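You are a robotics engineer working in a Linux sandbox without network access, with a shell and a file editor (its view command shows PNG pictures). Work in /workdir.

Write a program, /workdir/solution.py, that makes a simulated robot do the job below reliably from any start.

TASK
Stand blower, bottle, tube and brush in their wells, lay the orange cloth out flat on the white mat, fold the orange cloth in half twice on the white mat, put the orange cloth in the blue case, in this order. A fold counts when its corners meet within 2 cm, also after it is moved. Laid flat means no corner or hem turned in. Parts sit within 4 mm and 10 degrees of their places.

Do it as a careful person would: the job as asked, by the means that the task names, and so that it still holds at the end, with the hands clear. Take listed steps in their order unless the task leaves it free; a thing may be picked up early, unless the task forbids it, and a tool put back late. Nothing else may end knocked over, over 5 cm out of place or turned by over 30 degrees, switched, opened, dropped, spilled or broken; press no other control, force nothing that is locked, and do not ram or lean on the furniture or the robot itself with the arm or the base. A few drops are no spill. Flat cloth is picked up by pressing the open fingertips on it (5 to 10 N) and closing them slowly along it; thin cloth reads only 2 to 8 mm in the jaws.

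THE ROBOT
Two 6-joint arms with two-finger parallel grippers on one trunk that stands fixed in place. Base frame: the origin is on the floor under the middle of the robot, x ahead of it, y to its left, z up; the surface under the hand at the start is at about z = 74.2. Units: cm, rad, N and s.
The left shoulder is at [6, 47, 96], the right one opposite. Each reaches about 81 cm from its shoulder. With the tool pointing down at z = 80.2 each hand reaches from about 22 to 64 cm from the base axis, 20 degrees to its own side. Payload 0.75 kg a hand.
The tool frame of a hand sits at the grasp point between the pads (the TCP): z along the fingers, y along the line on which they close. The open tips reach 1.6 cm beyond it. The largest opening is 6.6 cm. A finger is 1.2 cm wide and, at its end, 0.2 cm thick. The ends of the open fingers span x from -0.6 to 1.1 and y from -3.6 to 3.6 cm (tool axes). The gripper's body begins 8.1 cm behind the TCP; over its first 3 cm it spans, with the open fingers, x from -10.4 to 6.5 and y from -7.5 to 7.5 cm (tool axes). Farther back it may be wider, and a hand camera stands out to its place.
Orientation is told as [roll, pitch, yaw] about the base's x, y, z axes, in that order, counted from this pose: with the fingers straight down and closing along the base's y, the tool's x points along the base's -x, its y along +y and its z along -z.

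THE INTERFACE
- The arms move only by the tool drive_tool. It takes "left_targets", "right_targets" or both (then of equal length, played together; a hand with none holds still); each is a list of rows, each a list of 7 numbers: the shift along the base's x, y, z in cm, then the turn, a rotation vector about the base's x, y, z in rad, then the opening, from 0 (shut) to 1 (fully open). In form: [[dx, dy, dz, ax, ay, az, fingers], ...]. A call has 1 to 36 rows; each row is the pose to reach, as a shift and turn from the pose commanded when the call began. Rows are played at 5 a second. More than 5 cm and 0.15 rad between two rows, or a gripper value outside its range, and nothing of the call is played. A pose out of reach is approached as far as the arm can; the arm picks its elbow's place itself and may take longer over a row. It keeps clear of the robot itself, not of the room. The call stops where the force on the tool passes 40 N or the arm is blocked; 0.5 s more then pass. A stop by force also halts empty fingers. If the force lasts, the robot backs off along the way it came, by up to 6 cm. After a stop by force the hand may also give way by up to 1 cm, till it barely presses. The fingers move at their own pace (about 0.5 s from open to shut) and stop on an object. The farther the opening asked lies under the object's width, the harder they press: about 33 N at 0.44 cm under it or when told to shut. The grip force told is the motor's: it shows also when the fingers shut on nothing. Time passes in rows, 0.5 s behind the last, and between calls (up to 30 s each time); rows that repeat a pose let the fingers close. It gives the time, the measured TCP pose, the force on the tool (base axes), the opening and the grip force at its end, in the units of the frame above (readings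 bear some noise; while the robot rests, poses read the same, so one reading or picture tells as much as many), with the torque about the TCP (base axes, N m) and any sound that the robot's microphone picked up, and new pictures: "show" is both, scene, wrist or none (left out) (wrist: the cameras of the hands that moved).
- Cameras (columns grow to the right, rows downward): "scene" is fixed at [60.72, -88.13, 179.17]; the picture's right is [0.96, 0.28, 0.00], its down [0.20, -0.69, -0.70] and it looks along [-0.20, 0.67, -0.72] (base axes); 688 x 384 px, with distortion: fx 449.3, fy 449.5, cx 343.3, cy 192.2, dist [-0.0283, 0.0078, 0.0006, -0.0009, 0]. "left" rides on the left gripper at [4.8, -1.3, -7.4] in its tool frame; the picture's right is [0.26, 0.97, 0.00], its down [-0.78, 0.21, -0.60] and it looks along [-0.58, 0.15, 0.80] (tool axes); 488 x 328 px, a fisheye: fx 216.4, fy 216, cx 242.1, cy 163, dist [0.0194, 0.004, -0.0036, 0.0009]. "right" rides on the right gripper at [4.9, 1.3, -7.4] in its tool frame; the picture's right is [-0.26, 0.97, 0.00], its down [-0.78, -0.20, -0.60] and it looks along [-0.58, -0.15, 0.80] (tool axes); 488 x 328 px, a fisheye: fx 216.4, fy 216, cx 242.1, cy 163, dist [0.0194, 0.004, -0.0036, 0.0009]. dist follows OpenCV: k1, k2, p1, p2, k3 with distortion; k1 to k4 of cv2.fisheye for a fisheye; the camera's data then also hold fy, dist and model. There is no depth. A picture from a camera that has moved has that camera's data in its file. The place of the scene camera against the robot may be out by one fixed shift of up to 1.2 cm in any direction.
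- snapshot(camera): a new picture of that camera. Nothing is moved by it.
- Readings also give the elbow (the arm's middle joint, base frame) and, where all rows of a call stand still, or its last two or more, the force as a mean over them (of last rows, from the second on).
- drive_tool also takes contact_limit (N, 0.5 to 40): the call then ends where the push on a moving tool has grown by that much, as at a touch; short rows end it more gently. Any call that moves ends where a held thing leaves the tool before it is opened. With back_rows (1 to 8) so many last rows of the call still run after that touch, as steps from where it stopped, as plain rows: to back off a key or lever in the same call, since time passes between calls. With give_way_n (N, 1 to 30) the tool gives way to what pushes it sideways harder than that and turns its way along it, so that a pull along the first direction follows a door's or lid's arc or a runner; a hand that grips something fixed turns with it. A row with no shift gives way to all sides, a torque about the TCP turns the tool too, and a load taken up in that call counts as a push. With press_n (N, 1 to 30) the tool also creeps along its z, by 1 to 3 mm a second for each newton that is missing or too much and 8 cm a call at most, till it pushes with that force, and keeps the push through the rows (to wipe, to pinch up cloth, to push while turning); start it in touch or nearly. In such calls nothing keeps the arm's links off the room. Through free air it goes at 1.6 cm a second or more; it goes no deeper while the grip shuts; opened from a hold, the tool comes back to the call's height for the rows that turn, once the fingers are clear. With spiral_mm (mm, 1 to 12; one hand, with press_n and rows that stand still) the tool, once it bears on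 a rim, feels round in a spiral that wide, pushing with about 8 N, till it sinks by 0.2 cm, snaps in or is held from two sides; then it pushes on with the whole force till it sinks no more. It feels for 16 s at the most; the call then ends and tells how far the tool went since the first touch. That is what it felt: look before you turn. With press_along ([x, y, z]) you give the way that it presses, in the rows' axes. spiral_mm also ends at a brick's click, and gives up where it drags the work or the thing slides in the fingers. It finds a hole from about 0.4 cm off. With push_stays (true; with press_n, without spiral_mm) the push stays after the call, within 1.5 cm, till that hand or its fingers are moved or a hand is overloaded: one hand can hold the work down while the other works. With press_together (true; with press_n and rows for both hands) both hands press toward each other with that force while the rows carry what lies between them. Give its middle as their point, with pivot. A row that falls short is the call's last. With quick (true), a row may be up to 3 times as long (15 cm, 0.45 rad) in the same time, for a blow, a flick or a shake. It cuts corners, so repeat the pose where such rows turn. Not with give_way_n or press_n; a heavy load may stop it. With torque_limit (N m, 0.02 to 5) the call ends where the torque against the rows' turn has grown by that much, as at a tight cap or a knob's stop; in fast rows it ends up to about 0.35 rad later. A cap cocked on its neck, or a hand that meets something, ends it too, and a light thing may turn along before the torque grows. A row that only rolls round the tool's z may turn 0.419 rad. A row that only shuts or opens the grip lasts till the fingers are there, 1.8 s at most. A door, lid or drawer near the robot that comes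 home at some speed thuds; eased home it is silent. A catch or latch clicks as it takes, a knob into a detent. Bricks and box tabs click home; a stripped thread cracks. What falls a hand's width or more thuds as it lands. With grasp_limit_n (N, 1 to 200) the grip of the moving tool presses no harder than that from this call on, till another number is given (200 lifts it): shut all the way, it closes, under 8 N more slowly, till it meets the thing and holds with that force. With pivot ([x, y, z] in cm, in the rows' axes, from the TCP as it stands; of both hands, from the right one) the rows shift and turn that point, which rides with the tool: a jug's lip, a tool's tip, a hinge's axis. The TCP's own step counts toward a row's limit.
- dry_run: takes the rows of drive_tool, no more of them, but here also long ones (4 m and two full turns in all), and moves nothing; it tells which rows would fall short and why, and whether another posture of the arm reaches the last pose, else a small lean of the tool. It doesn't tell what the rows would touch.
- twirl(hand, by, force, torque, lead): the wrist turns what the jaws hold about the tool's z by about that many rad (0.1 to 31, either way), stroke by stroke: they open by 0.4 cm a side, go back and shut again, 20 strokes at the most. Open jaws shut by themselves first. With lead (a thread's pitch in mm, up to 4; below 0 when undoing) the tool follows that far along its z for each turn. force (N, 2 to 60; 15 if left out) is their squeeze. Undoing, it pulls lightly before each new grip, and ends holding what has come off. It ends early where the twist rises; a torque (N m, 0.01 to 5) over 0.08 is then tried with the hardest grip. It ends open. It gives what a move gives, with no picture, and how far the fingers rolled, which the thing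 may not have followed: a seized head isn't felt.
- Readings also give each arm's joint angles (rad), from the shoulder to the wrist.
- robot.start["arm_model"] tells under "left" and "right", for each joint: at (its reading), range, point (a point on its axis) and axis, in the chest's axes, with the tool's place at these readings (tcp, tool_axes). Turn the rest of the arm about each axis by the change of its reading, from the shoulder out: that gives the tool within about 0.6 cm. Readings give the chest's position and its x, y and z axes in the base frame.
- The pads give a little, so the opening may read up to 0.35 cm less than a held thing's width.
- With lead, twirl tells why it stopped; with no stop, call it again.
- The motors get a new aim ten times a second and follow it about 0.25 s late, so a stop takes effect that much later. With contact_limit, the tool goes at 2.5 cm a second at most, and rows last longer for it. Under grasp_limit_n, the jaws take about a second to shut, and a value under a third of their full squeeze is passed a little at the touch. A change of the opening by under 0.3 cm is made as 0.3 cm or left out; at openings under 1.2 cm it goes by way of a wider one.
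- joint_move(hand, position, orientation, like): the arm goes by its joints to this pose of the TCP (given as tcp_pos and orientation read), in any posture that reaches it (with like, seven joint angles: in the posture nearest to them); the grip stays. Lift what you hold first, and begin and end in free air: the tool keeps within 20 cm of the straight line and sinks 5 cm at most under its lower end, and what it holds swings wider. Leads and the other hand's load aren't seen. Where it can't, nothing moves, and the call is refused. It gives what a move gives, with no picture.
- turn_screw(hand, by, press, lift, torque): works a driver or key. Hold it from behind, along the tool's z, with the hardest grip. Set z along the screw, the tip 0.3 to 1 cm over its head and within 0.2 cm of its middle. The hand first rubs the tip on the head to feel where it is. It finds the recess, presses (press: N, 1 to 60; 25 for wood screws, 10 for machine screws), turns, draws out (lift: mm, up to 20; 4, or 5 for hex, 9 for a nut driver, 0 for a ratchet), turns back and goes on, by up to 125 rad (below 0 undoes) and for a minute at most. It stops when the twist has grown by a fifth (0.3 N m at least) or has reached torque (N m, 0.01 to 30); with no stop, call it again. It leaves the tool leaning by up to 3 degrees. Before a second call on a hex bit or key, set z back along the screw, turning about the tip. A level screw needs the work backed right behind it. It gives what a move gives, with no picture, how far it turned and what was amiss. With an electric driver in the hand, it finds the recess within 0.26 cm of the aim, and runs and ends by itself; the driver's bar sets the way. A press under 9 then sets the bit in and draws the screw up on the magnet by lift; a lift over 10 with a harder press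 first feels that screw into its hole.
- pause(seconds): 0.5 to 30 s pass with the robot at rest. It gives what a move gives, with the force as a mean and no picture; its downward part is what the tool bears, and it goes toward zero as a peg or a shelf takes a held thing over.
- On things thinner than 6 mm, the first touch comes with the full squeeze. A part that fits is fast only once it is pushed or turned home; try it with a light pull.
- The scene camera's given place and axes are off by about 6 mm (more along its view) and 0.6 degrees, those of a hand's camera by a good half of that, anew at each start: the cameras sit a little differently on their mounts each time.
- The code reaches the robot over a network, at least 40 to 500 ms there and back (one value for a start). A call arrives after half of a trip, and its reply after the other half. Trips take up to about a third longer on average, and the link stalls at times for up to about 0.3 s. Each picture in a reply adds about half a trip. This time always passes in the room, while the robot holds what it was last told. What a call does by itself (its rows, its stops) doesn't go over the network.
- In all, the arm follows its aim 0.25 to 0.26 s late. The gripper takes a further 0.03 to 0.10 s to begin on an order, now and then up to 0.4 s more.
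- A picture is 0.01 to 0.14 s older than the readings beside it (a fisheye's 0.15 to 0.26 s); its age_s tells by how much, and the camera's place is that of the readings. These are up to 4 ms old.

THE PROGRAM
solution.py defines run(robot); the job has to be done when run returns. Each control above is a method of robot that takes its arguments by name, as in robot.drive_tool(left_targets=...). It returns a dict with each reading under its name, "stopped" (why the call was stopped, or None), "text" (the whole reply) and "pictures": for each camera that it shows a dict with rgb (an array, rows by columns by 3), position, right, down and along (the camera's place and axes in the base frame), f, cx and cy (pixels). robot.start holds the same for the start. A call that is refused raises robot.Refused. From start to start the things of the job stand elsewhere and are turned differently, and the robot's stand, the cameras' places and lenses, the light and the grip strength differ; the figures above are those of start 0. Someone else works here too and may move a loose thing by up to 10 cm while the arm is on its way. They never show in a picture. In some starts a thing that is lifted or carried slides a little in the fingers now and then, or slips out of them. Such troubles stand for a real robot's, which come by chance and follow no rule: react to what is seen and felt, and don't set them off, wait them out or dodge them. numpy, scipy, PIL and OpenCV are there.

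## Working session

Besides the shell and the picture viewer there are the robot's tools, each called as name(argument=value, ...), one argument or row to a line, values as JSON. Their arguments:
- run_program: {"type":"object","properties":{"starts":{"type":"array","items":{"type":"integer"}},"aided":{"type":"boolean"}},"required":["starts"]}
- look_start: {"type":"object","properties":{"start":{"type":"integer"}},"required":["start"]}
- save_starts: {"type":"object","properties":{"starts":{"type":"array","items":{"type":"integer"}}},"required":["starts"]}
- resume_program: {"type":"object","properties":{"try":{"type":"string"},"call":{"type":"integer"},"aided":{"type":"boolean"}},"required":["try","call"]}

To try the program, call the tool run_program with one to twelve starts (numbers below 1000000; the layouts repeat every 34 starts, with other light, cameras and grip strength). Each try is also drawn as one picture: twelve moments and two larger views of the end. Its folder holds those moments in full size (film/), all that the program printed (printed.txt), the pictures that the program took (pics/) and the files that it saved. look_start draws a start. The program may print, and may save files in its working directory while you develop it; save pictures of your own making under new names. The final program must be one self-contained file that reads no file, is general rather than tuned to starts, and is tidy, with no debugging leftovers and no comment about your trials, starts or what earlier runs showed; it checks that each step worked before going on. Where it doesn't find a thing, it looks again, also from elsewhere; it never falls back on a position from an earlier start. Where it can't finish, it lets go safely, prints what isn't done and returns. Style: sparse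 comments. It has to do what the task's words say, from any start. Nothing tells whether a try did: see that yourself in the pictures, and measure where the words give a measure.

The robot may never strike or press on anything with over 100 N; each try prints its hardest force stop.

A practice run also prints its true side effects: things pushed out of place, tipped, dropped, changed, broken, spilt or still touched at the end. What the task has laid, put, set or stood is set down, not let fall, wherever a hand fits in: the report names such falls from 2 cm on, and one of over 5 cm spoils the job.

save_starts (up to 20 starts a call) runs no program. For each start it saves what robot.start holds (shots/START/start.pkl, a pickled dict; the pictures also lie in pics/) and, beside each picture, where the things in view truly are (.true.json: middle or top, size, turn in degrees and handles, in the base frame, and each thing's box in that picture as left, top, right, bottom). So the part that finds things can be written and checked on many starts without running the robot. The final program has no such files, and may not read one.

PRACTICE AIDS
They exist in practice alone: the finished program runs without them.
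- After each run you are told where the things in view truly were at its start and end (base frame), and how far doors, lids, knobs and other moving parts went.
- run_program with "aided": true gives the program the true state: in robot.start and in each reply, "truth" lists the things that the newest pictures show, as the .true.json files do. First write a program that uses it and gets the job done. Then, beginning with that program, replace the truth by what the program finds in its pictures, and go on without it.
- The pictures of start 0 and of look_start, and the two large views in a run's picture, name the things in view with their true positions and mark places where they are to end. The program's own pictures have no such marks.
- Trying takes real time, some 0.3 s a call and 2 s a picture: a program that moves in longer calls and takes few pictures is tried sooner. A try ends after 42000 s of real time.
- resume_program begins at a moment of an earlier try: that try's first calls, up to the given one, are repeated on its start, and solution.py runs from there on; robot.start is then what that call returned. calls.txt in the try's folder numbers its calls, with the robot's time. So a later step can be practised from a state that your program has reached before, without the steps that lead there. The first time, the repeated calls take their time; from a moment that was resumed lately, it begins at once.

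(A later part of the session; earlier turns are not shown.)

```bash
cd /workdir && cat > p1.py <<'EOF'
from ed import *
sub('g_fold','''            self.go(right, right.hand(grip.point + grip.drift + 0.6 * UP, grip.closing, grip.lean), step=0.8)
''','')
EOF
python3 p1.py; ls -t e*.py | head -5; for f in $(ls -t e[0-9]*.py | head -3); do echo "== $f"; cat $f; done; grep -n "def record" -A28 dev.py; grep -n "def checkpoint" -A22 dev.py; grep -B3 "STEP second_fold" runs/285_start21[245]/log.txt runs/285_start221/log.txt| grep shape
```

```text
e300.py
ed.py
e83.py
e82.py
e81.py
== e300.py
def run(robot):
    def body(c):
        c.calibrate(); c.calibrated=1; c.locate_case(); c.locate(c.items[0]); checkpoint(c,'cal')
    record(Job,robot,body)
== e83.py
def under(point,b,pitch,w,roll=0):
    S=attitude(b,pitch,np.pi/2-roll); return point-S@(TIP+[0,w/2,0]),S
def finish(c):
    tell(c,'STOWED'); c.cloth_at=c.case.point(0,0,Case.FLOOR)
    o=c.see_cloth(27); SNAPS.extend([draw_note(NOTES[-1],k,210,12,o) for k in (0,)]); sheet(SNAPS,'sheet.png',6); log('  sides',o.sides(),*o.dents(),o.area,c.in_case(o))
def ridge(c,o,ins=.8,at=7.,press=8,w=5,high=8,low=.8):
    L,R=c.arms; nr,fr,fl,nl=corners_of(o); across=unit(nl-nr); way=np.cross(across,UP); B=bearing(across)-np.pi
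    g=Grip(nr+at*across+ins*way,B,w); 
    if not c.can_take(R,g): B+=np.pi; g=Grip(nr+at*across+ins*way,B,w); assert c.can_take(R,g)
    c.wary=False; c.hover({R:g}); c.pinch({R:g},press,200); tell(c,'pinch'); near(c,'pinch',R)
    P=at_height(R.tip,MAT_Z); K=c.case; X,Y=K.R.T[:2]; x0,y0=K.local(P)[:2]; E=B+np.pi/2
    c.draw({R:[(P+3*UP,B)]},step=1); tell(c,'up'); wide(c,'up',R)
    pt=lambda x,y,z: K.point(x,y,Case.FLOOR+z)
    c.draw({R:[(pt(x0-5,y0-1,3),B+.3),(pt(-1,y0-5,3),B+.8),(pt(-2,y0-11,4),B+1.3),(pt(-1,15,high),E)]},step=1.2); tell(c,'turned'); wide(c,'turned',R)
    c.draw({R:[(pt(0,y,z),E) for y,z in ((6,high),(0,5.5))]},step=1.2); tell(c,'over'); wide(c,'over',R)
    c.draw({R:[(pt(0,y,z),E) for y,z in ((-5,3),(-7,low))]},step=1); tell(c,'in'); wide(c,'in',R)
    c.unpinch({R:g}); finish(c)
def carry(c,b,pitch=.8,high=7.5,pe=0):
    R=c.right; K=c.case; x0,y0=K.local(R.tip)[:2]; Y=K.R[:,1]
    def W(x,y,z,yaw=np.pi/2,w=0,p=pe): return under(K.point(x,y,Case.FLOOR+z),K.yaw+yaw,p,w)
    c.go(R,W(x0-4,y0-1,2,.3+b,p=.6),W(0,y0-5,3,.8+b,p=.3),W(-2,y0-11,4,1.3+b,p=.2),W(-1,15,high,p=.2),step=1.2); tell(c,'turned'); wide(c,'turned',R)
    c.go(R,W(0,6,high),W(0,2,5.5),step=1.2); tell(c,'over')
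    c.go(R,W(0,-3,3),W(0,-5,1),step=1); tell(c,'in')
    F=K.point(0,-5,Case.FLOOR+1); h=Grip(F,K.yaw-np.pi/2,3.)
    c.follow({R:[trail(R,F,h,3*s,-Y) for s in np.linspace(0,1,6)[1:]]},{R:3/6.6},grasp_limit_n=200)
    c.follow({R:[trail(R,F-x*Y+.7*min(x,1)*UP,h,3,-Y) for x in np.linspace(0,2,5)[1:]]})
    c.lift_off([R]); finish(c)
def slice(c,o,pin=10,b=.2,pitch=.85,w=4.,path=((1,-.4),(11,1.2),(7.3,2.2)),press=2):
    L,R=c.arms; nr,fr,fl,nl=corners_of(o); across=unit(nl-nr); way=np.cross(across,UP); B=bearing(way)
    def U(s,d,z=0,w=w): return under(nr+s*across+d*way+z*UP,B+b,pitch,w)
    g=Grip(nr+8*across+pin*way,B+np.pi/4,0.,lean=-.5*across); assert c.can_take(L,g)
    log('  gaps',[(hand_gap(p,w,c.obstacles()),c.room(p),R.reaches(p),arms_gap({R:p,L:g.pose})) for p in (U(*q) for q in path)])
    c.wary=False; c.move({L:[L.raised(g.pose,10)],R:[U(*path[0],14)]},{R:w/6.6},step=3); c.touch_down({L:g},5)
    c.go(R,U(*path[0],2.5)); c.go(R,U(*path[0],.5),step=1); c.land([R],press); near(c,'down',R)
    for p,q in zip(path,path[1:]):
        z=(R.tip+R.pose[1]@[0,w/2,0])[2]-MAT_Z
        c.follow({R:[U(*x,z) for x in np.linspace(p,q,int(norm(np.subtract(q,p))/.6)+2)[1:]]},press_n=press,press_along=[0,0,-1]); near(c,'slid',R); tell(c,'slid'); log('   z',z)
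    c.follow({R:[U(*path[-1],.3+.5*(1-s),s*w) for s in np.linspace(1,0,7)[1:]]},{R:0.},rest=3,grasp_limit_n=200); tell(c,'pinch'); near(c,'shut',R)
    c.lift_off([L]); c.park(L); carry(c,b)
def run(robot):
    e=Exp(robot,'/workdir/runs/116_start87/packed'); V.update(popq()); log('SEEN 0 VARIANT',V)
    def body(c):
        c.outline=o=Outline([c.look(a) for a in c.arms],c.mat.point(4,-3))
        globals()[V.pop('m')](c,o,**V)
    record(e.c,robot,body)
== e82.py
def stow(c,o,flap=3.,at=7.,press=5,slope=.06,high=8,low=1.0,sweep=3.5,gap=1.2):
    L,R=c.arms; nr,fr,fl,nl=corners_of(o); across=unit(nl-nr); way=np.cross(across,UP); B=bearing(way); w=flap+gap
    g=Grip(nr+at*across+(flap-w/2)*way,B,w,w/2*way,slope=slope); assert c.can_take(R,g)
    c.wary=False; c.hover({R:g}); c.pinch({R:g},press,200); tell(c,'pinch'); near(c,'pinch',R)
    P=at_height(R.tip,MAT_Z); K=c.case; X,Y=K.R.T[:2]; x0,y0=K.local(P)[:2]; log('  from',x0,y0)
    c.draw({R:[(P+3*UP,B)]},step=1); tell(c,'up'); wide(c,'up',R)
    pt=lambda x,y,z: K.point(x,y,Case.FLOOR+z)
    c.draw({R:[(pt(x0-5,y0-1,3),B+.3),(pt(-1,y0-5,3),B+.8),(pt(-2,y0-11,4),B+1.3),(pt(-1,15,high),K.yaw+np.pi/2)]},step=1.2); tell(c,'turned'); wide(c,'turned',R)
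    c.draw({R:[(pt(0,y,z),K.yaw+np.pi/2) for y,z in ((6,high),(2,5.5))]},step=1.2); tell(c,'over'); wide(c,'over',R)
    c.draw({R:[(pt(0,y,z),K.yaw+np.pi/2) for y,z in ((-2.5,3),(-4.5,low))]},step=1); tell(c,'in'); wide(c,'in',R)
    F=pt(0,-4.5,low); h=Grip(F,K.yaw+np.pi/2,3.)
    c.follow({R:[trail(R,F,h,3*s,-Y) for s in np.linspace(0,1,6)[1:]]},{R:3/6.6},grasp_limit_n=200); tell(c,'open')
    c.follow({R:[trail(R,F-x*Y+.7*min(x,1)*UP,h,3,-Y) for x in np.linspace(0,2.5,5)[1:]]})
    c.lift_off([R]); tell(c,'STOWED'); c.cloth_at=pt(0,0,0)
    o=c.see_cloth(27); SNAPS.extend([draw_note(NOTES[-1],k,210,12,o) for k in (0,)]); sheet(SNAPS,'sheet.png',6); log('  sides',o.sides(),*o.dents(),o.area,c.in_case(o))
def run(robot):
    e=Exp(robot,'/workdir/runs/116_start87/packed'); V.update(popq()); log('SEEN 0 VARIANT',V)
    def body(c):
        c.outline=o=Outline([c.look(a) for a in c.arms],c.mat.point(4,-3))
        stow(c,o,**V)
    record(e.c,robot,body)
160:def record(cls,robot,body):
161-    c=cls(robot) if isinstance(cls,type) else cls; c0=Rig.look; shots=[]
162-    def look(self,arm):
163-        v=c0(self,arm); v.truth=self.reading.get('truth'); v.t=self.reading['t']; shots.append(v); return v
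164-    Rig.look=look
165-    call0=Rig.call; n=[0]
166-    def call(self,tool,**k):
167-        r=call0(self,tool,**k); n[0]+=1
168-        m=truth(self,'mat')
169-        if m and self.mat is not None and hasattr(self,'calibrated') and not hasattr(self,'off'): self.off=self.mat.centre-m['top']
170-        if r.get('stopped') and 'contact_limit' not in k: log('STOP',n[0],r['stopped'])
171-        return r
172-    Rig.call=call; Rig.ncalls=n
173-    f0=Rig.follow
174-    def follow(self,paths,*a,**k):
175-        if len(getattr(self,'packed',[]))==4:
176-            B=self.obstacles(); who=[f.name for f in traceback.extract_stack()[-5:-1]]
177-            if self.right in paths:
178-                g=min((norm((p+HAND_BALLS[:,:3]@R.T)[:,None]-B[:,:3])-HAND_BALLS[:,3:]-B[:,3]).min() for p,R in paths[self.right])
179-                if g<2: log('NEAR items',float(g),*who)
180-            N=len(next(iter(paths.values()))); P={a:paths.get(a,[a.pose]*N) for a in self.arms}
181-            g=min(arms_gap({a:P[a][i] for a in P}) for i in range(N))
182-            if g<.5: log('NEAR arms',float(g),*who)
183-        return f0(self,paths,*a,**k)
184-    Rig.follow=follow
185-    try: body(c)
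186-    except Exception as ex:
187-        log('FAILED',c.reading['t'],traceback.format_exc()[-600:]); print('FAILED',repr(ex))
188-    dump(shots,'shots')
27:def checkpoint(c,name):
28-    dump(state_of(c),name); print('CHECKPOINT',name,'t',c.reading['t'],flush=True)
29-def restore(cls,robot,name):
30-    d,a,rd=load(name)
31-    c=object.__new__(cls); c.__dict__.update(d); c.robot=robot
32-    c.reading={**rd,**(robot.start if robot else {})}
33-    c.arms=[]
34-    for x in a:
35-        arm=object.__new__(Arm); arm.__dict__.update(x); arm.rig=c; arm.sightings=[]; arm.finger_edges=None; c.arms.append(arm)
36-    c.arms=tuple(c.arms); c.left,c.right=c.arms
37-    c.packed=[i for i in c.items if i.name in d.get('npacked',[p.name for p in d.get('packed',[])])]; c.holder=c.outline=None; c.pinches=np.zeros(4); c.cloth_state='x'
38-    if len(c.packed)==4: c.heap=c.heap[:0]
39-    if c.case and len(c.case.place)==3: c.case=Case(*c.case.place)
40-    return c
41-def truth(c,name):
42-    return next((t for t in c.reading.get('truth',[]) if name in t['name']),None)
43-def sheet(ims,name,cols=3,scale=1):
44-    ims=[np.nan_to_num(i).clip(0,255).astype(np.uint8) for i in ims]
45-    ims=[cv2.cvtColor(i,8) if i.ndim==2 else i for i in ims]
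46-    H=max(i.shape[0] for i in ims); W=max(i.shape[1] for i in ims)
47-    ims=[cv2.copyMakeBorder(i,0,H-i.shape[0],0,W-i.shape[1],0) for i in ims]
48-    while len(ims)%cols: ims.append(ims[0]*0)
49-    im=np.vstack([np.hstack(ims[i:i+cols]) for i in range(0,len(ims),cols)])
runs/285_start212/log.txt-   shape 1 [29.78 14.08 29.63 14.29] [0.26 0.13 0.49 0.4 ] 0.12 CALL [560]
runs/285_start214/log.txt-   shape 1 [29.71 14.52 29.5  14.54] [0.38 0.25 0.41 0.48] 0.14 CALL [514]
runs/285_start215/log.txt-   shape 1 [29.71 14.5  29.51 14.02] [0.19 0.39 0.26 0.47] 0.3 CALL [485]
runs/285_start221/log.txt-   shape 1 [29.82 14.33 29.79 14.47] [0.32 0.07 0.68 0.54] 0.19 CALL [474]
```

```bash
cd /workdir && grep -n "class Exp" -A22 dev.py | head -40; ls -t *.py | head -20; grep -ln "folds" *.py
```

```text
57:class Exp:
58-    def __init__(s,robot,name):
59-        s.c=c=restore(Job if 'Job' in globals() else Folder,robot,name); c.__dict__.setdefault('misses',0); c.stale=c.repeats=0; c.held_line=np.zeros(3); c.strokes=np.zeros(6); c.refolds=0; c.rises=np.zeros(4); c.wary=True; c.laid=None; s.ims=[]; s.t=time.time()
60-        for a in c.arms: a.grip=1.0 if a.opening>6.3 else 0.0 if a.opening<1 else a.opening/6.6
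61-    def snap(s,*a,tag=''):
62-        c=s.c
63-        for x in a:
64-            v=c.scene() if x is None else c.look(x); im=v.rgb
65-            if x is None:
66-                u=v.project(c.mat.point(0,0,12)).astype(int); x0=int(np.clip(u[0]-122,0,688-244)); y0=int(np.clip(u[1]-82,0,384-164))
67-                im=cv2.resize(im[y0:y0+164,x0:x0+244],None,fx=2,fy=2,interpolation=cv2.INTER_CUBIC)
68-            im=im.copy(); cv2.putText(im,f'{len(s.ims)} {tag}',(5,20),0,.6,(255,255,0),2); s.ims.append(im)
69-        log(len(s.ims)-1,tag,c.reading['t'],round(time.time()-s.t),ct(c),c.left.opening,c.right.opening)
70-        sheet(s.ims,'sheet.png',4,.8)
71-        return v
72-    def own(s): return np.array(truth(s.c,'cloth')['own_corners'])
73-def pinch(c,goals,width=4.0,force=4,z=MAT_Z,hover=6,rows=6):
74-    def at(a,h):
75-        p,R=goals[a]; return at_height(p,z+h)-R@TIP,R
76-    c.move({a:[at(a,hover)] for a in goals},{a:width/6.6 for a in goals})
77-    c.move({a:[at(a,0.8)] for a in goals},step=1.5); c.settle({a:at(a,0.8) for a in goals},.2,1)
78-    for a in goals:
79-        for k in range(4):
p1.py
lib.py
solution.py
z12.py
rebuild.py
z11.py
f2pics.py
tops.py
z10.py
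e300.py
mont.py
final_286.py
t57.py
t56.py
z9.py
z8.py
t55.py
full.py
t54.py
t53.py
dev.py
final_286.py
fromflat.py
lib.py
solution.py
t56.py
z6.py
```

```bash
cd /workdir && cat fromflat.py; sed -i 's/c.refolds=0; c.rises/c.refolds=0; c.lead=0.; c.rises/' dev.py; cat > e301.py <<'EOF'
ROUNDS=40
def run(robot):
    e=Exp(robot,'/workdir/runs/285_start221/packed'); V.update(folds=1)
    c=e.c; c.creased=True; c.cloth_at=c.mat.point(0,0); c.lead=-1.4
    t0=Folder.take_end; n=[0]
    def te(self,half):
        global TWO_LAYERS
        n[0]+=1; TWO_LAYERS=(0.5,0.9) if n[0]<3 else (0.2,0.325)
        t0(self,half)
    Folder.take_end=te
    def body(c):
        c.pack_cloth(); c.park(*c.arms); log('DONE',c.reading['t'],c.ncalls)
    record(c,robot,body)
EOF
./build.sh e301.py
```

```text
def run(robot):
    V.update(popq()); log('SEEN 0 VARIANT',V); e=Exp(robot,'/workdir/runs/%s/packed'%V['state'])
    def body(c):
        c.cloth_at=c.mat.point(-2,0); n=V.get('folds',0); c.creased=V.get('creased',True)
        for _ in range(8):
            o=c.see_cloth(37-5*n); log('   shape',n,o.sides(),*o.dents(),'CALL',c.ncalls); rel(c,'   true')
            if n==V.get('till',2): return
            f,n=c.next_step(o,n) if n else (c.first_fold,1); log('STEP',f.__name__)
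            if n==0: return
            f(o)
            if V.get('nocrease'): c.creased=True
    record(e.c,robot,body)
def bend(c,grips,first,span,way,across):
    L,R=c.arms; f,s,z=V['bend']; m=first-2*way
    c.move({L:[L.hand(m+span/2*across+z*UP,grips[L].closing,-s*across-f*way)],R:[R.hand(m-span/2*across+2*UP,grips[R].closing,.6*across)]},step=1.2,rest=3); tell(c,'bent'); near(c,'bent',L)
```

resume_program(
  try="285_start221",
  call=474,
  aided=true,
)

```text
start 221: the program ran to its end; ended at 1524 s after 374 calls; force stops 1, the hardest at 95 N; side effects: none; picture: runs/289_start221/film.png
truly, at the start (base frame, cm): black air blower middle [49.4, 33.1, 79.4], turned 13.0 degrees; white spray bottle middle [62.5, 14.8, 79.1], turned -48.0 degrees; yellow swab tube middle [49.0, 44.5, 78.2], turned -55.0 degrees; red keyboard brush middle [42.9, 25.1, 78.6], turned -99.0 degrees; orange cloth middle [27.7, 30.7, 76.3], its own corners [[24.5, 28.3, 74.1], [31.5, 20.6, 74.1], [23.5, 26.3, 77.1], [29.4, 42.7, 74.1]], 20% lying open; white mat top [38.5, 1.0, 74.2], turned -90.0 degrees; blue case top [32.0, -32.5, 74.4], turned -90.0 degrees; blue case middle [35.2, -32.5, 75.5], turned -90.0 degrees
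truly, at the end (base frame, cm): black air blower middle [46.9, -24.5, 79.8], turned -57.0 degrees; white spray bottle middle [46.7, -30.8, 79.5], turned -116.0 degrees; yellow swab tube middle [46.7, -36.3, 78.6], turned -108.0 degrees; red keyboard brush middle [46.7, -41.1, 79.0], turned -115.0 degrees; orange cloth middle [33.2, -31.7, 74.8], its own corners [[27.8, -23.2, 74.5], [27.5, -24.7, 75.3], [27.8, -23.1, 75.3], [27.3, -24.2, 74.7]], 26% lying open; white mat top [38.5, 1.0, 74.2], turned -90.0 degrees; blue case top [32.0, -32.5, 74.4], turned -90.0 degrees; blue case middle [35.3, -32.5, 75.5], turned -90.0 degrees
```

```bash
cd /workdir && grep -n "STOP\|STEP\|LOST\|lead\|NEAR\|FAILED" runs/289_start221/log.txt | cut -c1-220
```

```text
4:STEP second_fold
12:LOST Lost("the loose corners don't lie flat between the fingers") 
16:STEP second_fold
21:NEAR arms 0.35 take_end go move follow
25:LOST Lost("the loose corners don't lie flat between the fingers") 
29:STEP second_fold
34:NEAR arms 0.28 take_end go move follow
49:STEP aim_anew
50:  lead -0.9
58:STEP spread_once
66:STEP spread_once
83:STEP spread_once
93:STEP smooth
102:STEP smooth
111:STEP smooth
120:STEP square_up
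133:STEP first_fold
144:STEP crease
154:STEP slide
162:STEP second_fold
167:NEAR arms 0.31 take_end go move follow
182:STEP slide
192:STEP stow
```

```bash
cd /workdir && grep -n -i "force\|stop" runs/289_start221/calls.txt | head; grep -n -i "STOP" runs/285_start221/log.txt; grep -n -i "force\|stop" runs/285_start221/calls.txt | head; head -3 runs/289_start221/calls.txt; cat runs/289_start221/printed.txt | tail -5;  sed -n 1,50p runs/289_start221/log.txt | cut -c1-230
```

```text
133:STOP 312 stopped in row 16 (right hand): the force on the tool passed its limit at 95 N (the readings are from after the stop); the commanded pose is now the measured one
1 3.9 s drive_tool
2 6.4 s drive_tool
3 6.5 s snapshot
SEEN 0 817.6 area 421 True (0.5, 75.1) 0:0.87 1:0.53 2:0.60*0 3:0.69*3
   shape 1 [29.45 14.24 29.71 14.31] [0.27 0.2  0.73 0.51] 0.28 CALL [6]
   true mid [47.5   8.65] 0:(14.8 -0.4 -0.1) 1:(14.6 0.0 -0.1) 2:(-14.7 0.3 0.5) 3:(-14.7 0.1 0.1) pairs [ 0.45 29.31  0.45 29.5  29.51 29.3 ] [] top 75.1
STEP second_fold
  down [-0.11 -0.11 -3.06 74.66  6.9 ]
  closing None [(0.26, 33.4)]
  pinched mid [46.75  7.97] 0:(14.9 -0.2 -0.1) 1:(14.6 0.3 -0.1) 2:(-15.0 -0.2 0.4) 3:(-14.7 0.2 0.1) pairs [ 0.58 29.61  0.58 29.6  29.9  29.3 ] [(0.26, 33.4)] top 75.9
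  pinched  0:(23.0 6.8 -0.1) 1:(22.7 7.3 -0.1) 2:(-6.9 6.8 0.4) 3:(-6.6 7.2 0.1) max 29.9 [6.59, 0.26] R (-4.2 -4.9 0.5) L (-4.3 9.1 16.2) top 75.9 [46.9, -24.5]
  mid      0:(23.0 6.8 -0.1) 1:(22.7 7.3 -0.1) 2:(-6.3 7.2 2.1) 3:(-6.4 7.1 0.9) max 29.4 [5.5, 0.26] R (-4.3 -4.8 2.1) L (-2.6 1.6 2.3) top 77.5 [46.9, -24.5]
  shut     0:(22.7 7.0 -0.1) 1:(22.3 7.5 -0.1) 2:(-5.9 6.8 3.6) 3:(-5.8 7.0 3.0) max 28.8 [0.26, 0.22] R (-4.3 -4.8 2.1) L (-3.9 5.1 1.0) top 77.8 [46.9, -24.5]
  along 11.57
LOST Lost("the loose corners don't lie flat between the fingers") 
SEEN 1 869.1 area 420 True (0.51, 75.7) 0:0.38 1:0.23 2:0.51*0 3:0.73*3
   shape 1 [28.88 14.56 30.05 14.21] [0.71 0.21 0.82 0.77] 0.61 CALL [34]
   true mid [46.48  8.17] 0:(14.9 -0.2 -0.1) 1:(14.5 0.3 -0.1) 2:(-14.9 -0.1 0.5) 3:(-14.6 0.1 0.1) pairs [ 0.64 29.41  0.54 29.5  29.81 29.1 ] [] top 75.7
STEP second_fold
  down [-0.08  0.02 -3.36 74.7   8.3 ]
  closing None [(0.29, 4.1)]
  pinched mid [46.48  8.17] 0:(14.9 -0.2 -0.1) 1:(14.5 0.3 -0.1) 2:(-14.9 -0.1 0.5) 3:(-14.6 0.1 0.1) pairs [ 0.64 29.41  0.54 29.5  29.81 29.1 ] [(0.29, 4.6)] top 75.9
  pinched  0:(22.7 7.0 -0.1) 1:(22.3 7.5 -0.1) 2:(-7.1 7.1 0.5) 3:(-6.8 7.3 0.1) max 29.8 [6.56, 0.29] R (-4.3 -4.9 0.5) L (-5.2 8.5 15.9) top 75.9 [46.9, -24.5]
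NEAR arms 0.35 take_end go move follow
  mid      0:(22.7 7.0 -0.1) 1:(22.3 7.5 -0.1) 2:(-6.6 7.4 1.7) 3:(-6.7 7.5 0.4) max 29.4 [5.44, 0.29] R (-4.4 -4.7 2.2) L (-3.2 1.2 2.3) top 77.5 [46.9, -24.5]
  shut     0:(22.6 7.0 -0.1) 1:(22.2 7.5 -0.1) 2:(-6.4 7.3 3.0) 3:(-6.3 7.6 2.3) max 29.2 [0.26, 0.29] R (-4.4 -4.7 2.2) L (-4.9 5.5 0.9) top 77.5 [46.9, -24.5]
  along 12.02
LOST Lost("the loose corners don't lie flat between the fingers") 
SEEN 2 921.5 area 421 True (0.51, 75.5) 0:0.40 1:0.16 2:0.64*0 3:0.72*3
   shape 1 [28.83 14.58 30.13 14.25] [0.74 0.25 0.77 0.66] 0.55 CALL [63]
   true mid [46.35  8.35] 0:(14.9 -0.4 -0.1) 1:(14.5 0.1 -0.1) 2:(-14.9 0.1 0.5) 3:(-14.7 0.2 0.1) pairs [ 0.64 29.41  0.46 29.61 29.81 29.2 ] [] top 75.5
STEP second_fold
  down [ 0.06  0.08 -3.85 74.65  8.8 ]
  closing None [(0.26, 33.8)]
  pinched mid [46.33  8.05] 0:(15.0 -0.1 -0.1) 1:(14.6 0.4 -0.1) 2:(-14.9 -0.3 0.7) 3:(-14.6 0.0 0.1) pairs [ 0.64 29.52  0.73 29.6  29.91 29.2 ] [(0.26, 33.4)] top 75.9
  pinched  0:(22.6 7.0 -0.1) 1:(22.2 7.5 -0.1) 2:(-7.3 6.8 0.7) 3:(-7.0 7.1 0.1) max 29.9 [6.59, 0.26] R (-3.9 -4.7 0.5) L (-5.6 8.6 16.0) top 75.9 [46.9, -24.5]
NEAR arms 0.28 take_end go move follow
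  mid      0:(22.6 7.0 -0.1) 1:(22.2 7.5 -0.1) 2:(-6.7 6.8 2.1) 3:(-6.9 6.9 0.8) max 29.5 [5.6, 0.26] R (-3.8 -4.6 2.2) L (-3.2 1.8 2.3) top 77.4 [46.9, -24.5]
  shut     0:(22.4 7.3 -0.1) 1:(22.0 7.8 -0.1) 2:(-6.8 6.6 3.1) 3:(-6.7 6.9 2.6) max 29.4 [0.26, 0.26] R (-3.8 -4.6 2.2) L (-5.1 5.1 0.9) top 77.4 [46.9, -24.5]
  along 11.73
  span 9.78
  back     0:(13.7 9.7 0.1) 1:(13.3 10.1 0.1) 2:(-11.9 9.2 5.2) 3:(-12.3 9.4 5.0) max 26.5 [0.26, 0.26] R (-12.4 -2.6 3.1) L (-12.5 7.2 3.0) top 79.5 [46.9, -24.5]
  HELD [ 1.19 -0.16 -2.73  0.9   0.19 -2.9 ] apart 0.49 0.26
  top_     0:(13.7 9.7 0.1) 1:(13.2 10.2 0.1) 2:(0.4 9.5 9.6) 3:(0.0 9.7 9.3) max 16.5 [0.26, 0.26] R (0.1 -2.7 7.6) L (0.2 7.3 7.6) top 84.0 [46.9, -24.5]
  seen [13.42  9.92] [14.71 -3.94]
  down_    0:(13.7 9.7 0.1) 1:(13.3 10.1 0.1) 2:(8.7 9.7 4.0) 3:(8.4 9.9 3.6) max 6.4 [0.26, 0.26] R (9.9 -2.0 1.8) L (8.6 7.6 1.9) top 78.5 [46.9, -24.5]
  FOLDED   0:(13.7 9.7 0.1) 1:(13.3 10.2 0.1) 2:(12.9 10.1 0.3) 3:(11.6 9.8 1.4) max 2.5 [3.49, 3.52] R (14.6 -1.7 8.2) L (13.3 8.0 8.1) top 76.1 [46.9, -24.5]
  case [ 32.19 -32.65   0.     0.05] 0.6
SEEN 3 982.5 area 222 True (0.27, 76.1) 0:0.86 1:0.72 2:0.54*1 3:0.59
   shape 2 [14.68 14.58 15.67 14.76] [0.19 0.33 0.56 0.59] 0.12 CALL [97]
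   true mid [51.58 10.9 ] 0:(0.8 -0.3 0.1) 1:(0.4 0.2 0.1) 2:(0.0 0.2 0.3) 3:(-1.3 -0.2 1.4) pairs [0.64 0.46 1.73 2.47 0.92 2.18] [] top 76.1
STEP aim_anew
  lead -0.9
```

```bash
cd /workdir && sed -n 122,142p runs/285_start221/log.txt | cut -c1-250; diff <(sed -n '/^class Hang/,/    def haul/p' runs/285_start221/solution.py) <(sed -n '/^class Hang/,/    def haul/p' src/f_cloth.py); diff <(sed -n '/^class ClothHands/,/    def cloth_views/p' runs/285_start221/solution.py) <(sed -n '/^class ClothHands/,/    def cloth_views/p' src/f_cloth.py); diff <(sed -n '/^class Rig/,/    def fingers/p' runs/285_start221/solution.py) <(sed -n '/^class Rig/,/    def fingers/p' src/a_core.py)
```

```text
  closing None [(0.29, 15.1), (0.51, 22.1)]
  pinched mid [34.28  7.72] 0:(-0.5 6.2 0.1) 1:(-6.1 13.7 0.3) 2:(7.2 -4.0 2.1) 3:(-0.7 -16.0 0.1) pairs [ 9.36 22.21 14.51 22.2  12.94 30.19] [(0.29, 16.3), (0.54, 17.3)] top 77.8
   pull 10.02 10.02 4.0
   pull 10.62 10.69 0.95
   pull 11.22 11.06 7.2
   pull 11.82 11.47 9.15
SEEN 2 508.3 area 510 True (0.6, 76.9) 0:0.86*2 1:0.86 2:0.37 3:0.00 4:0.00
   shape 0 [20.11 27.98 16.36 28.97] [ 0.38 -0.05  0.49  2.9 ] 1.67 CALL [310]
   true mid [45.38  1.6 ] 0:(1.8 13.8 0.1) 1:(-1.9 11.9 0.1) 2:(-8.1 -12.9 0.1) 3:(8.1 -12.9 0.1) pairs [ 4.11 25.56 16.2  27.34 28.38 26.74] [] top 76.9
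STEP spread_once
lay 0 1 0.51 False [3, 3] 1.56 -1.0 0
STOP 312 stopped in row 16 (right hand): the force on the tool passed its limit at 95 N (the readings are from after the stop); the commanded pose is now the measured one
  down [ 0.15 -0.52 -0.24 74.63  5.7 ] [ 0.14  0.25  0.09 74.55  5.8 ]
  down [-0.06  0.26 -0.01 74.6   5.9 ] [ 0.44  0.16  0.41 74.59  4.4 ]
  down [ 0.   -0.17  0.21 74.59  6.6 ] [-0.39 -0.11 -0.02 74.53  5.6 ]
  closing None [(0.22, 16.9), (0.38, 13.8)]
  pinched mid [46.18  1.75] 0:(2.5 11.6 0.1) 1:(-2.9 10.7 0.1) 2:(-6.8 -11.5 0.0) 3:(7.1 -10.8 0.1) pairs [ 5.47 22.54 13.92 22.87 24.9  23.71] [(0.22, 17.4), (0.38, 14.2)] top 76.7
   pull 7.59 7.57 -5.1
   pull 8.19 8.08 -4.15
   pull 8.79 8.54 7.25
SEEN 3 578.4 area 680 True (0.8, 76.6) 0:0.77 1:0.71 2:0.64*1 3:0.82*2
25a26,32
>         def gap(aside):
>             self.aside = aside
>             poses = [self.poses(end - back * self.way, z)[arm] for back, z in ((11, 9), (6, 6), (0, 0))]
>             poses.append((poses[2][0] - 2 * self.mat.R[:, 1], poses[2][1]))
>             body = poses[2][0] + HAND_CROSS @ poses[2][1].T
>             return min(0, body[:, 2].min() - MAT_Z - 0.5, *[hand_gap(pose, 4.0, balls) for pose in poses])
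> 
27,30c34
<         for self.aside in np.arange(0, 8, 0.5):
<             holds = [(self.at(end - back * self.way, z)[arm], out) for back, z, out in ((11, 9, 0), (6, 6, 0), (0, 0, 3))]
<             if all(hand_gap(arm.hand(point - out * self.mat.R[:, 1], closing), 4.0, balls) > 0 for (point, closing), out in holds):
<                 return
---
>         self.aside = max(np.arange(0, 8, 0.5), key=gap)
109a114,123
>     def free_sweep(self, arm, sweep, opening):
>         """As much of the sweep as keeps the hand off the case and what stands in it."""
>         (p, R), walls = arm.pose, self.case.spheres()
>         for share in np.linspace(0, 1, 11):
>             pose = p + (share + 0.1) * sweep, R
>             if min(hand_gap(pose, opening, walls) - 0.2, hand_gap(pose, opening, self.obstacles()) + 0.6) < 0:
>                 break
>         log("   sweep", share)  #D
>         return share * sweep
> 
140c154,155
<         self.bear_down({arm: [(5 * share * arm.side * across, min(1, 1.5 * share) * grip.width / FULL_OPEN)
---
>         sweeps = {arm: self.free_sweep(arm, 5 * arm.side * across, grip.width) for arm, grip in grips.items()}
>         self.bear_down({arm: [(share * sweeps[arm], min(1, 1.5 * share) * grip.width / FULL_OPEN)
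9a10,19
>     def follow(self, paths, *arguments, **options):
>         """Wherever they go, the hands keep off the walls."""
>         def off_walls(p, R):
>             corners = self.mat.local(p + np.vstack([HAND_CROSS, TIP]) @ R.T)
>             return p - self.mat.R[:, :2] @ np.maximum(corners.max(0) + 1 - (FAR_WALL, SIDE_WALL), 0), R
> 
>         if self.mat:
>             paths = {arm: [off_walls(*pose) for pose in path] for arm, path in paths.items()}
>         return super().follow(paths, *arguments, **options)
> 
```

```bash
cd /workdir && sed -n 160,215p runs/289_start221/log.txt | cut -c1-230
```

```text
   shape 1 [29.81 14.12 29.97 14.48] [0.4  0.07 0.75 0.09] 0.14 CALL [288]
   true mid [46.83  9.02] 0:(15.4 0.0 -0.1) 1:(-14.3 -0.4 0.1) 2:(-14.8 -0.2 0.2) 3:(13.8 0.5 0.2) pairs [29.7   0.55 28.61  1.7  30.2  28.11] [] top 75.3
STEP second_fold
  down [-0.01  0.16 -3.37 74.69 12.  ]
  closing None [(0.48, 7.7)]
  pinched mid [46.58  8.65] 0:(15.4 0.2 -0.1) 1:(-14.3 -0.5 0.1) 2:(-15.0 -0.4 0.1) 3:(13.8 0.7 0.2) pairs [29.71  0.71 28.82  1.7  30.41 28.13] [(0.48, 7.3)] top 75.9
  pinched  0:(23.3 7.9 -0.1) 1:(-6.4 7.2 0.1) 2:(-7.1 7.3 0.1) 3:(21.7 8.4 0.2) max 30.4 [6.59, 0.48] R (-3.6 -4.8 0.5) L (-4.5 8.7 16.1) top 75.9 [46.9, -24.5]
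NEAR arms 0.31 take_end go move follow
  mid      0:(23.3 7.9 -0.1) 1:(-6.2 7.4 0.9) 2:(-6.9 7.4 1.2) 3:(21.7 8.4 0.2) max 30.2 [5.57, 0.22] R (-3.5 -4.6 2.4) L (-2.7 1.9 2.2) top 77.7 [46.9, -24.5]
  shut     0:(23.2 7.9 -0.1) 1:(-5.7 7.5 2.2) 2:(-6.4 7.6 3.2) 3:(21.5 8.5 0.2) max 29.8 [0.26, 0.22] R (-3.5 -4.6 2.4) L (-4.6 5.7 0.8) top 77.7 [46.9, -24.5]
  along 12.21
  span 10.23
  back     0:(14.3 11.0 0.1) 1:(-11.9 9.9 4.6) 2:(-11.6 10.1 5.5) 3:(12.6 11.4 0.4) max 26.6 [0.26, 0.22] R (-12.0 -2.5 3.1) L (-12.1 7.9 3.0) top 79.7 [46.9, -24.5]
  HELD [ 1.31 -0.12 -2.26  1.15  0.02 -3.21] apart 0.97 0.26
  top_     0:(14.3 11.0 0.1) 1:(0.7 9.9 9.1) 2:(0.9 10.1 10.0) 3:(12.6 11.4 0.4) max 16.7 [0.26, 0.22] R (0.5 -2.6 7.6) L (0.7 7.7 7.7) top 84.2 [46.9, -24.5]
  seen [14.15 10.88] [15.87 -2.11]
  down_    0:(14.4 10.9 0.1) 1:(9.8 10.5 3.2) 2:(10.0 10.7 4.1) 3:(12.9 11.3 0.4) max 5.9 [0.26, 0.22] R (11.8 -1.5 1.9) L (9.9 8.3 1.9) top 78.4 [46.9, -24.5]
  FOLDED   0:(14.4 10.9 0.1) 1:(12.9 10.5 1.1) 2:(14.2 10.7 0.6) 3:(12.9 11.4 0.3) max 1.8 [3.49, 3.52] R (16.3 -1.3 8.2) L (14.5 8.8 8.0) top 76.6 [46.9, -24.5]
  case [ 32.18 -32.64  -0.     0.06] 0.62
SEEN 15 1419.4 area 213 True (0.26, 76.6) 0:0.85 1:0.71 2:0.65*0 3:0.60
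   shape 2 [14.59 14.23 15.18 14.62] [0.29 0.47 0.45 0.63] 0.16 CALL [322]
   true mid [52.3  11.82] 0:(0.8 0.0 0.1) 1:(-0.7 -0.4 1.1) 2:(0.6 -0.2 0.6) 3:(-0.7 0.5 0.3) pairs [1.85 1.41 1.51 1.59 0.57 1.2 ] [] top 76.6
STEP slide
  down [ 0.16 -0.22 -0.32 74.7   7.3 ]
  on       0:(14.4 10.9 0.1) 1:(12.9 10.5 1.0) 2:(14.2 10.7 0.6) 3:(12.9 11.4 0.3) max 1.8 [0.0, 6.59] R (-8.0 -38.9 26.7) L (7.2 -1.5 0.5) top 76.7 [46.9, -24.5]
  shoved   0:(14.3 10.0 0.1) 1:(12.9 9.5 1.0) 2:(14.1 9.8 0.6) 3:(12.8 10.4 0.3) max 1.7 [0.0, 6.59] R (-8.0 -38.9 26.7) L (7.7 -2.8 0.5) top 76.7 [46.9, -24.5]
  ends [0.66 0.11] [-5.5  8.4  5.7]
  case [ 32.23 -32.67  -0.    -0.12] 0.7
SEEN 16 1445.5 area 214 True (0.26, 76.5) 0:0.90 1:0.69 2:0.46*0 3:0.73
   shape 2 [14.7  14.38 15.07 14.59] [0.34 0.54 0.47 0.47] 0.17 CALL [336]
   true mid [52.25 10.77] 0:(0.8 0.1 0.1) 1:(-0.6 -0.4 1.0) 2:(0.7 -0.1 0.6) 3:(-0.8 0.5 0.3) pairs [1.74 1.39 1.55 1.57 0.55 1.14] [] top 76.5
RISE [14.17 10.23] 0.91 true [ 0.13 -0.33  0.1 ] [-1.27 -0.83  1.  ] [ 0.03 -0.53  0.6 ] [-1.37  0.07  0.3 ]
STEP stow
  down [  0.25  -0.14 -20.94  74.76   5.7 ]
  slid     0:(14.5 9.8 0.1) 1:(13.1 9.3 0.9) 2:(14.3 9.6 0.6) 3:(13.0 10.2 0.3) max 1.7 [0.0, 4.0] R (2.1 5.6 1.7) L (10.1 3.2 0.6) top 76.6 [46.9, -24.5]
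  slid     0:(14.5 9.8 0.1) 1:(13.1 9.3 0.9) 2:(14.3 9.6 0.6) 3:(13.0 10.2 0.3) max 1.7 [0.0, 3.97] R (2.5 3.6 1.6) L (10.1 3.2 0.4) top 76.7 [46.9, -24.5]
  spine    0:(14.3 9.9 0.1) 1:(12.8 9.4 0.8) 2:(14.0 9.8 0.7) 3:(12.8 10.2 0.3) max 1.7 [0.0, 0.7] R (3.5 0.7 0.4) L (10.1 3.2 0.4) top 77.0 [46.9, -24.5]
  case off [ 0.08  0.22 -0.04  0.12]
  turned   0:(-12.3 -8.3 0.1) 1:(-12.6 -9.8 0.7) 2:(-12.4 -8.4 0.8) 3:(-13.1 -9.5 0.3) max 1.6 [0.0, 0.74] R (-8.1 -18.9 6.1) L (-7.8 36.9 26.6) top 83.2 [46.9, -24.5]
  in       0:(-10.7 -24.2 0.3) 1:(-10.9 -25.6 1.1) 2:(-10.6 -24.1 1.2) 3:(-11.2 -25.2 0.5) max 1.6 [0.0, 0.74] R (-5.7 -37.2 1.0) L (-7.8 36.9 26.6) top 78.2 [46.9, -24.5]
  STOWED   0:(-10.7 -24.2 0.3) 1:(-11.0 -25.7 1.1) 2:(-10.7 -24.1 1.1) 3:(-11.2 -25.2 0.5) max 1.7 [0.0, 3.01] R (-6.0 -40.8 7.6) L (-7.8 36.9 26.6) top 76.3 [46.9, -24.5]
  case [ 32.24 -32.68  -0.    -0.16] 0.6
SEEN 17 1521.0 area 228 True (0.26, 76.3) 0:0.92 1:0.47 2:0.81 3:0.81*0
   shape 2 [14.76 15.27 15.36 15.15] [0.1  0.41 0.39 0.31] 0.31 CALL [373]
   true mid [ 27.8  -23.85] 0:(0.2 0.6 0.3) 1:(-0.1 -0.9 1.1) 2:(0.2 0.7 1.1) 3:(-0.3 -0.4 0.5) pairs [1.73 1.63 1.35 1.14 0.81 0.81] [(0.0, 25.4)] top 76.3
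DONE 1523.7 [374]
```

```bash
cd /workdir && ./build.sh && cp solution.py final_290.py && python3 -m pyflakes solution.py 2>/dev/null | head; grep -c "#D" solution.py
```

```text
0
```

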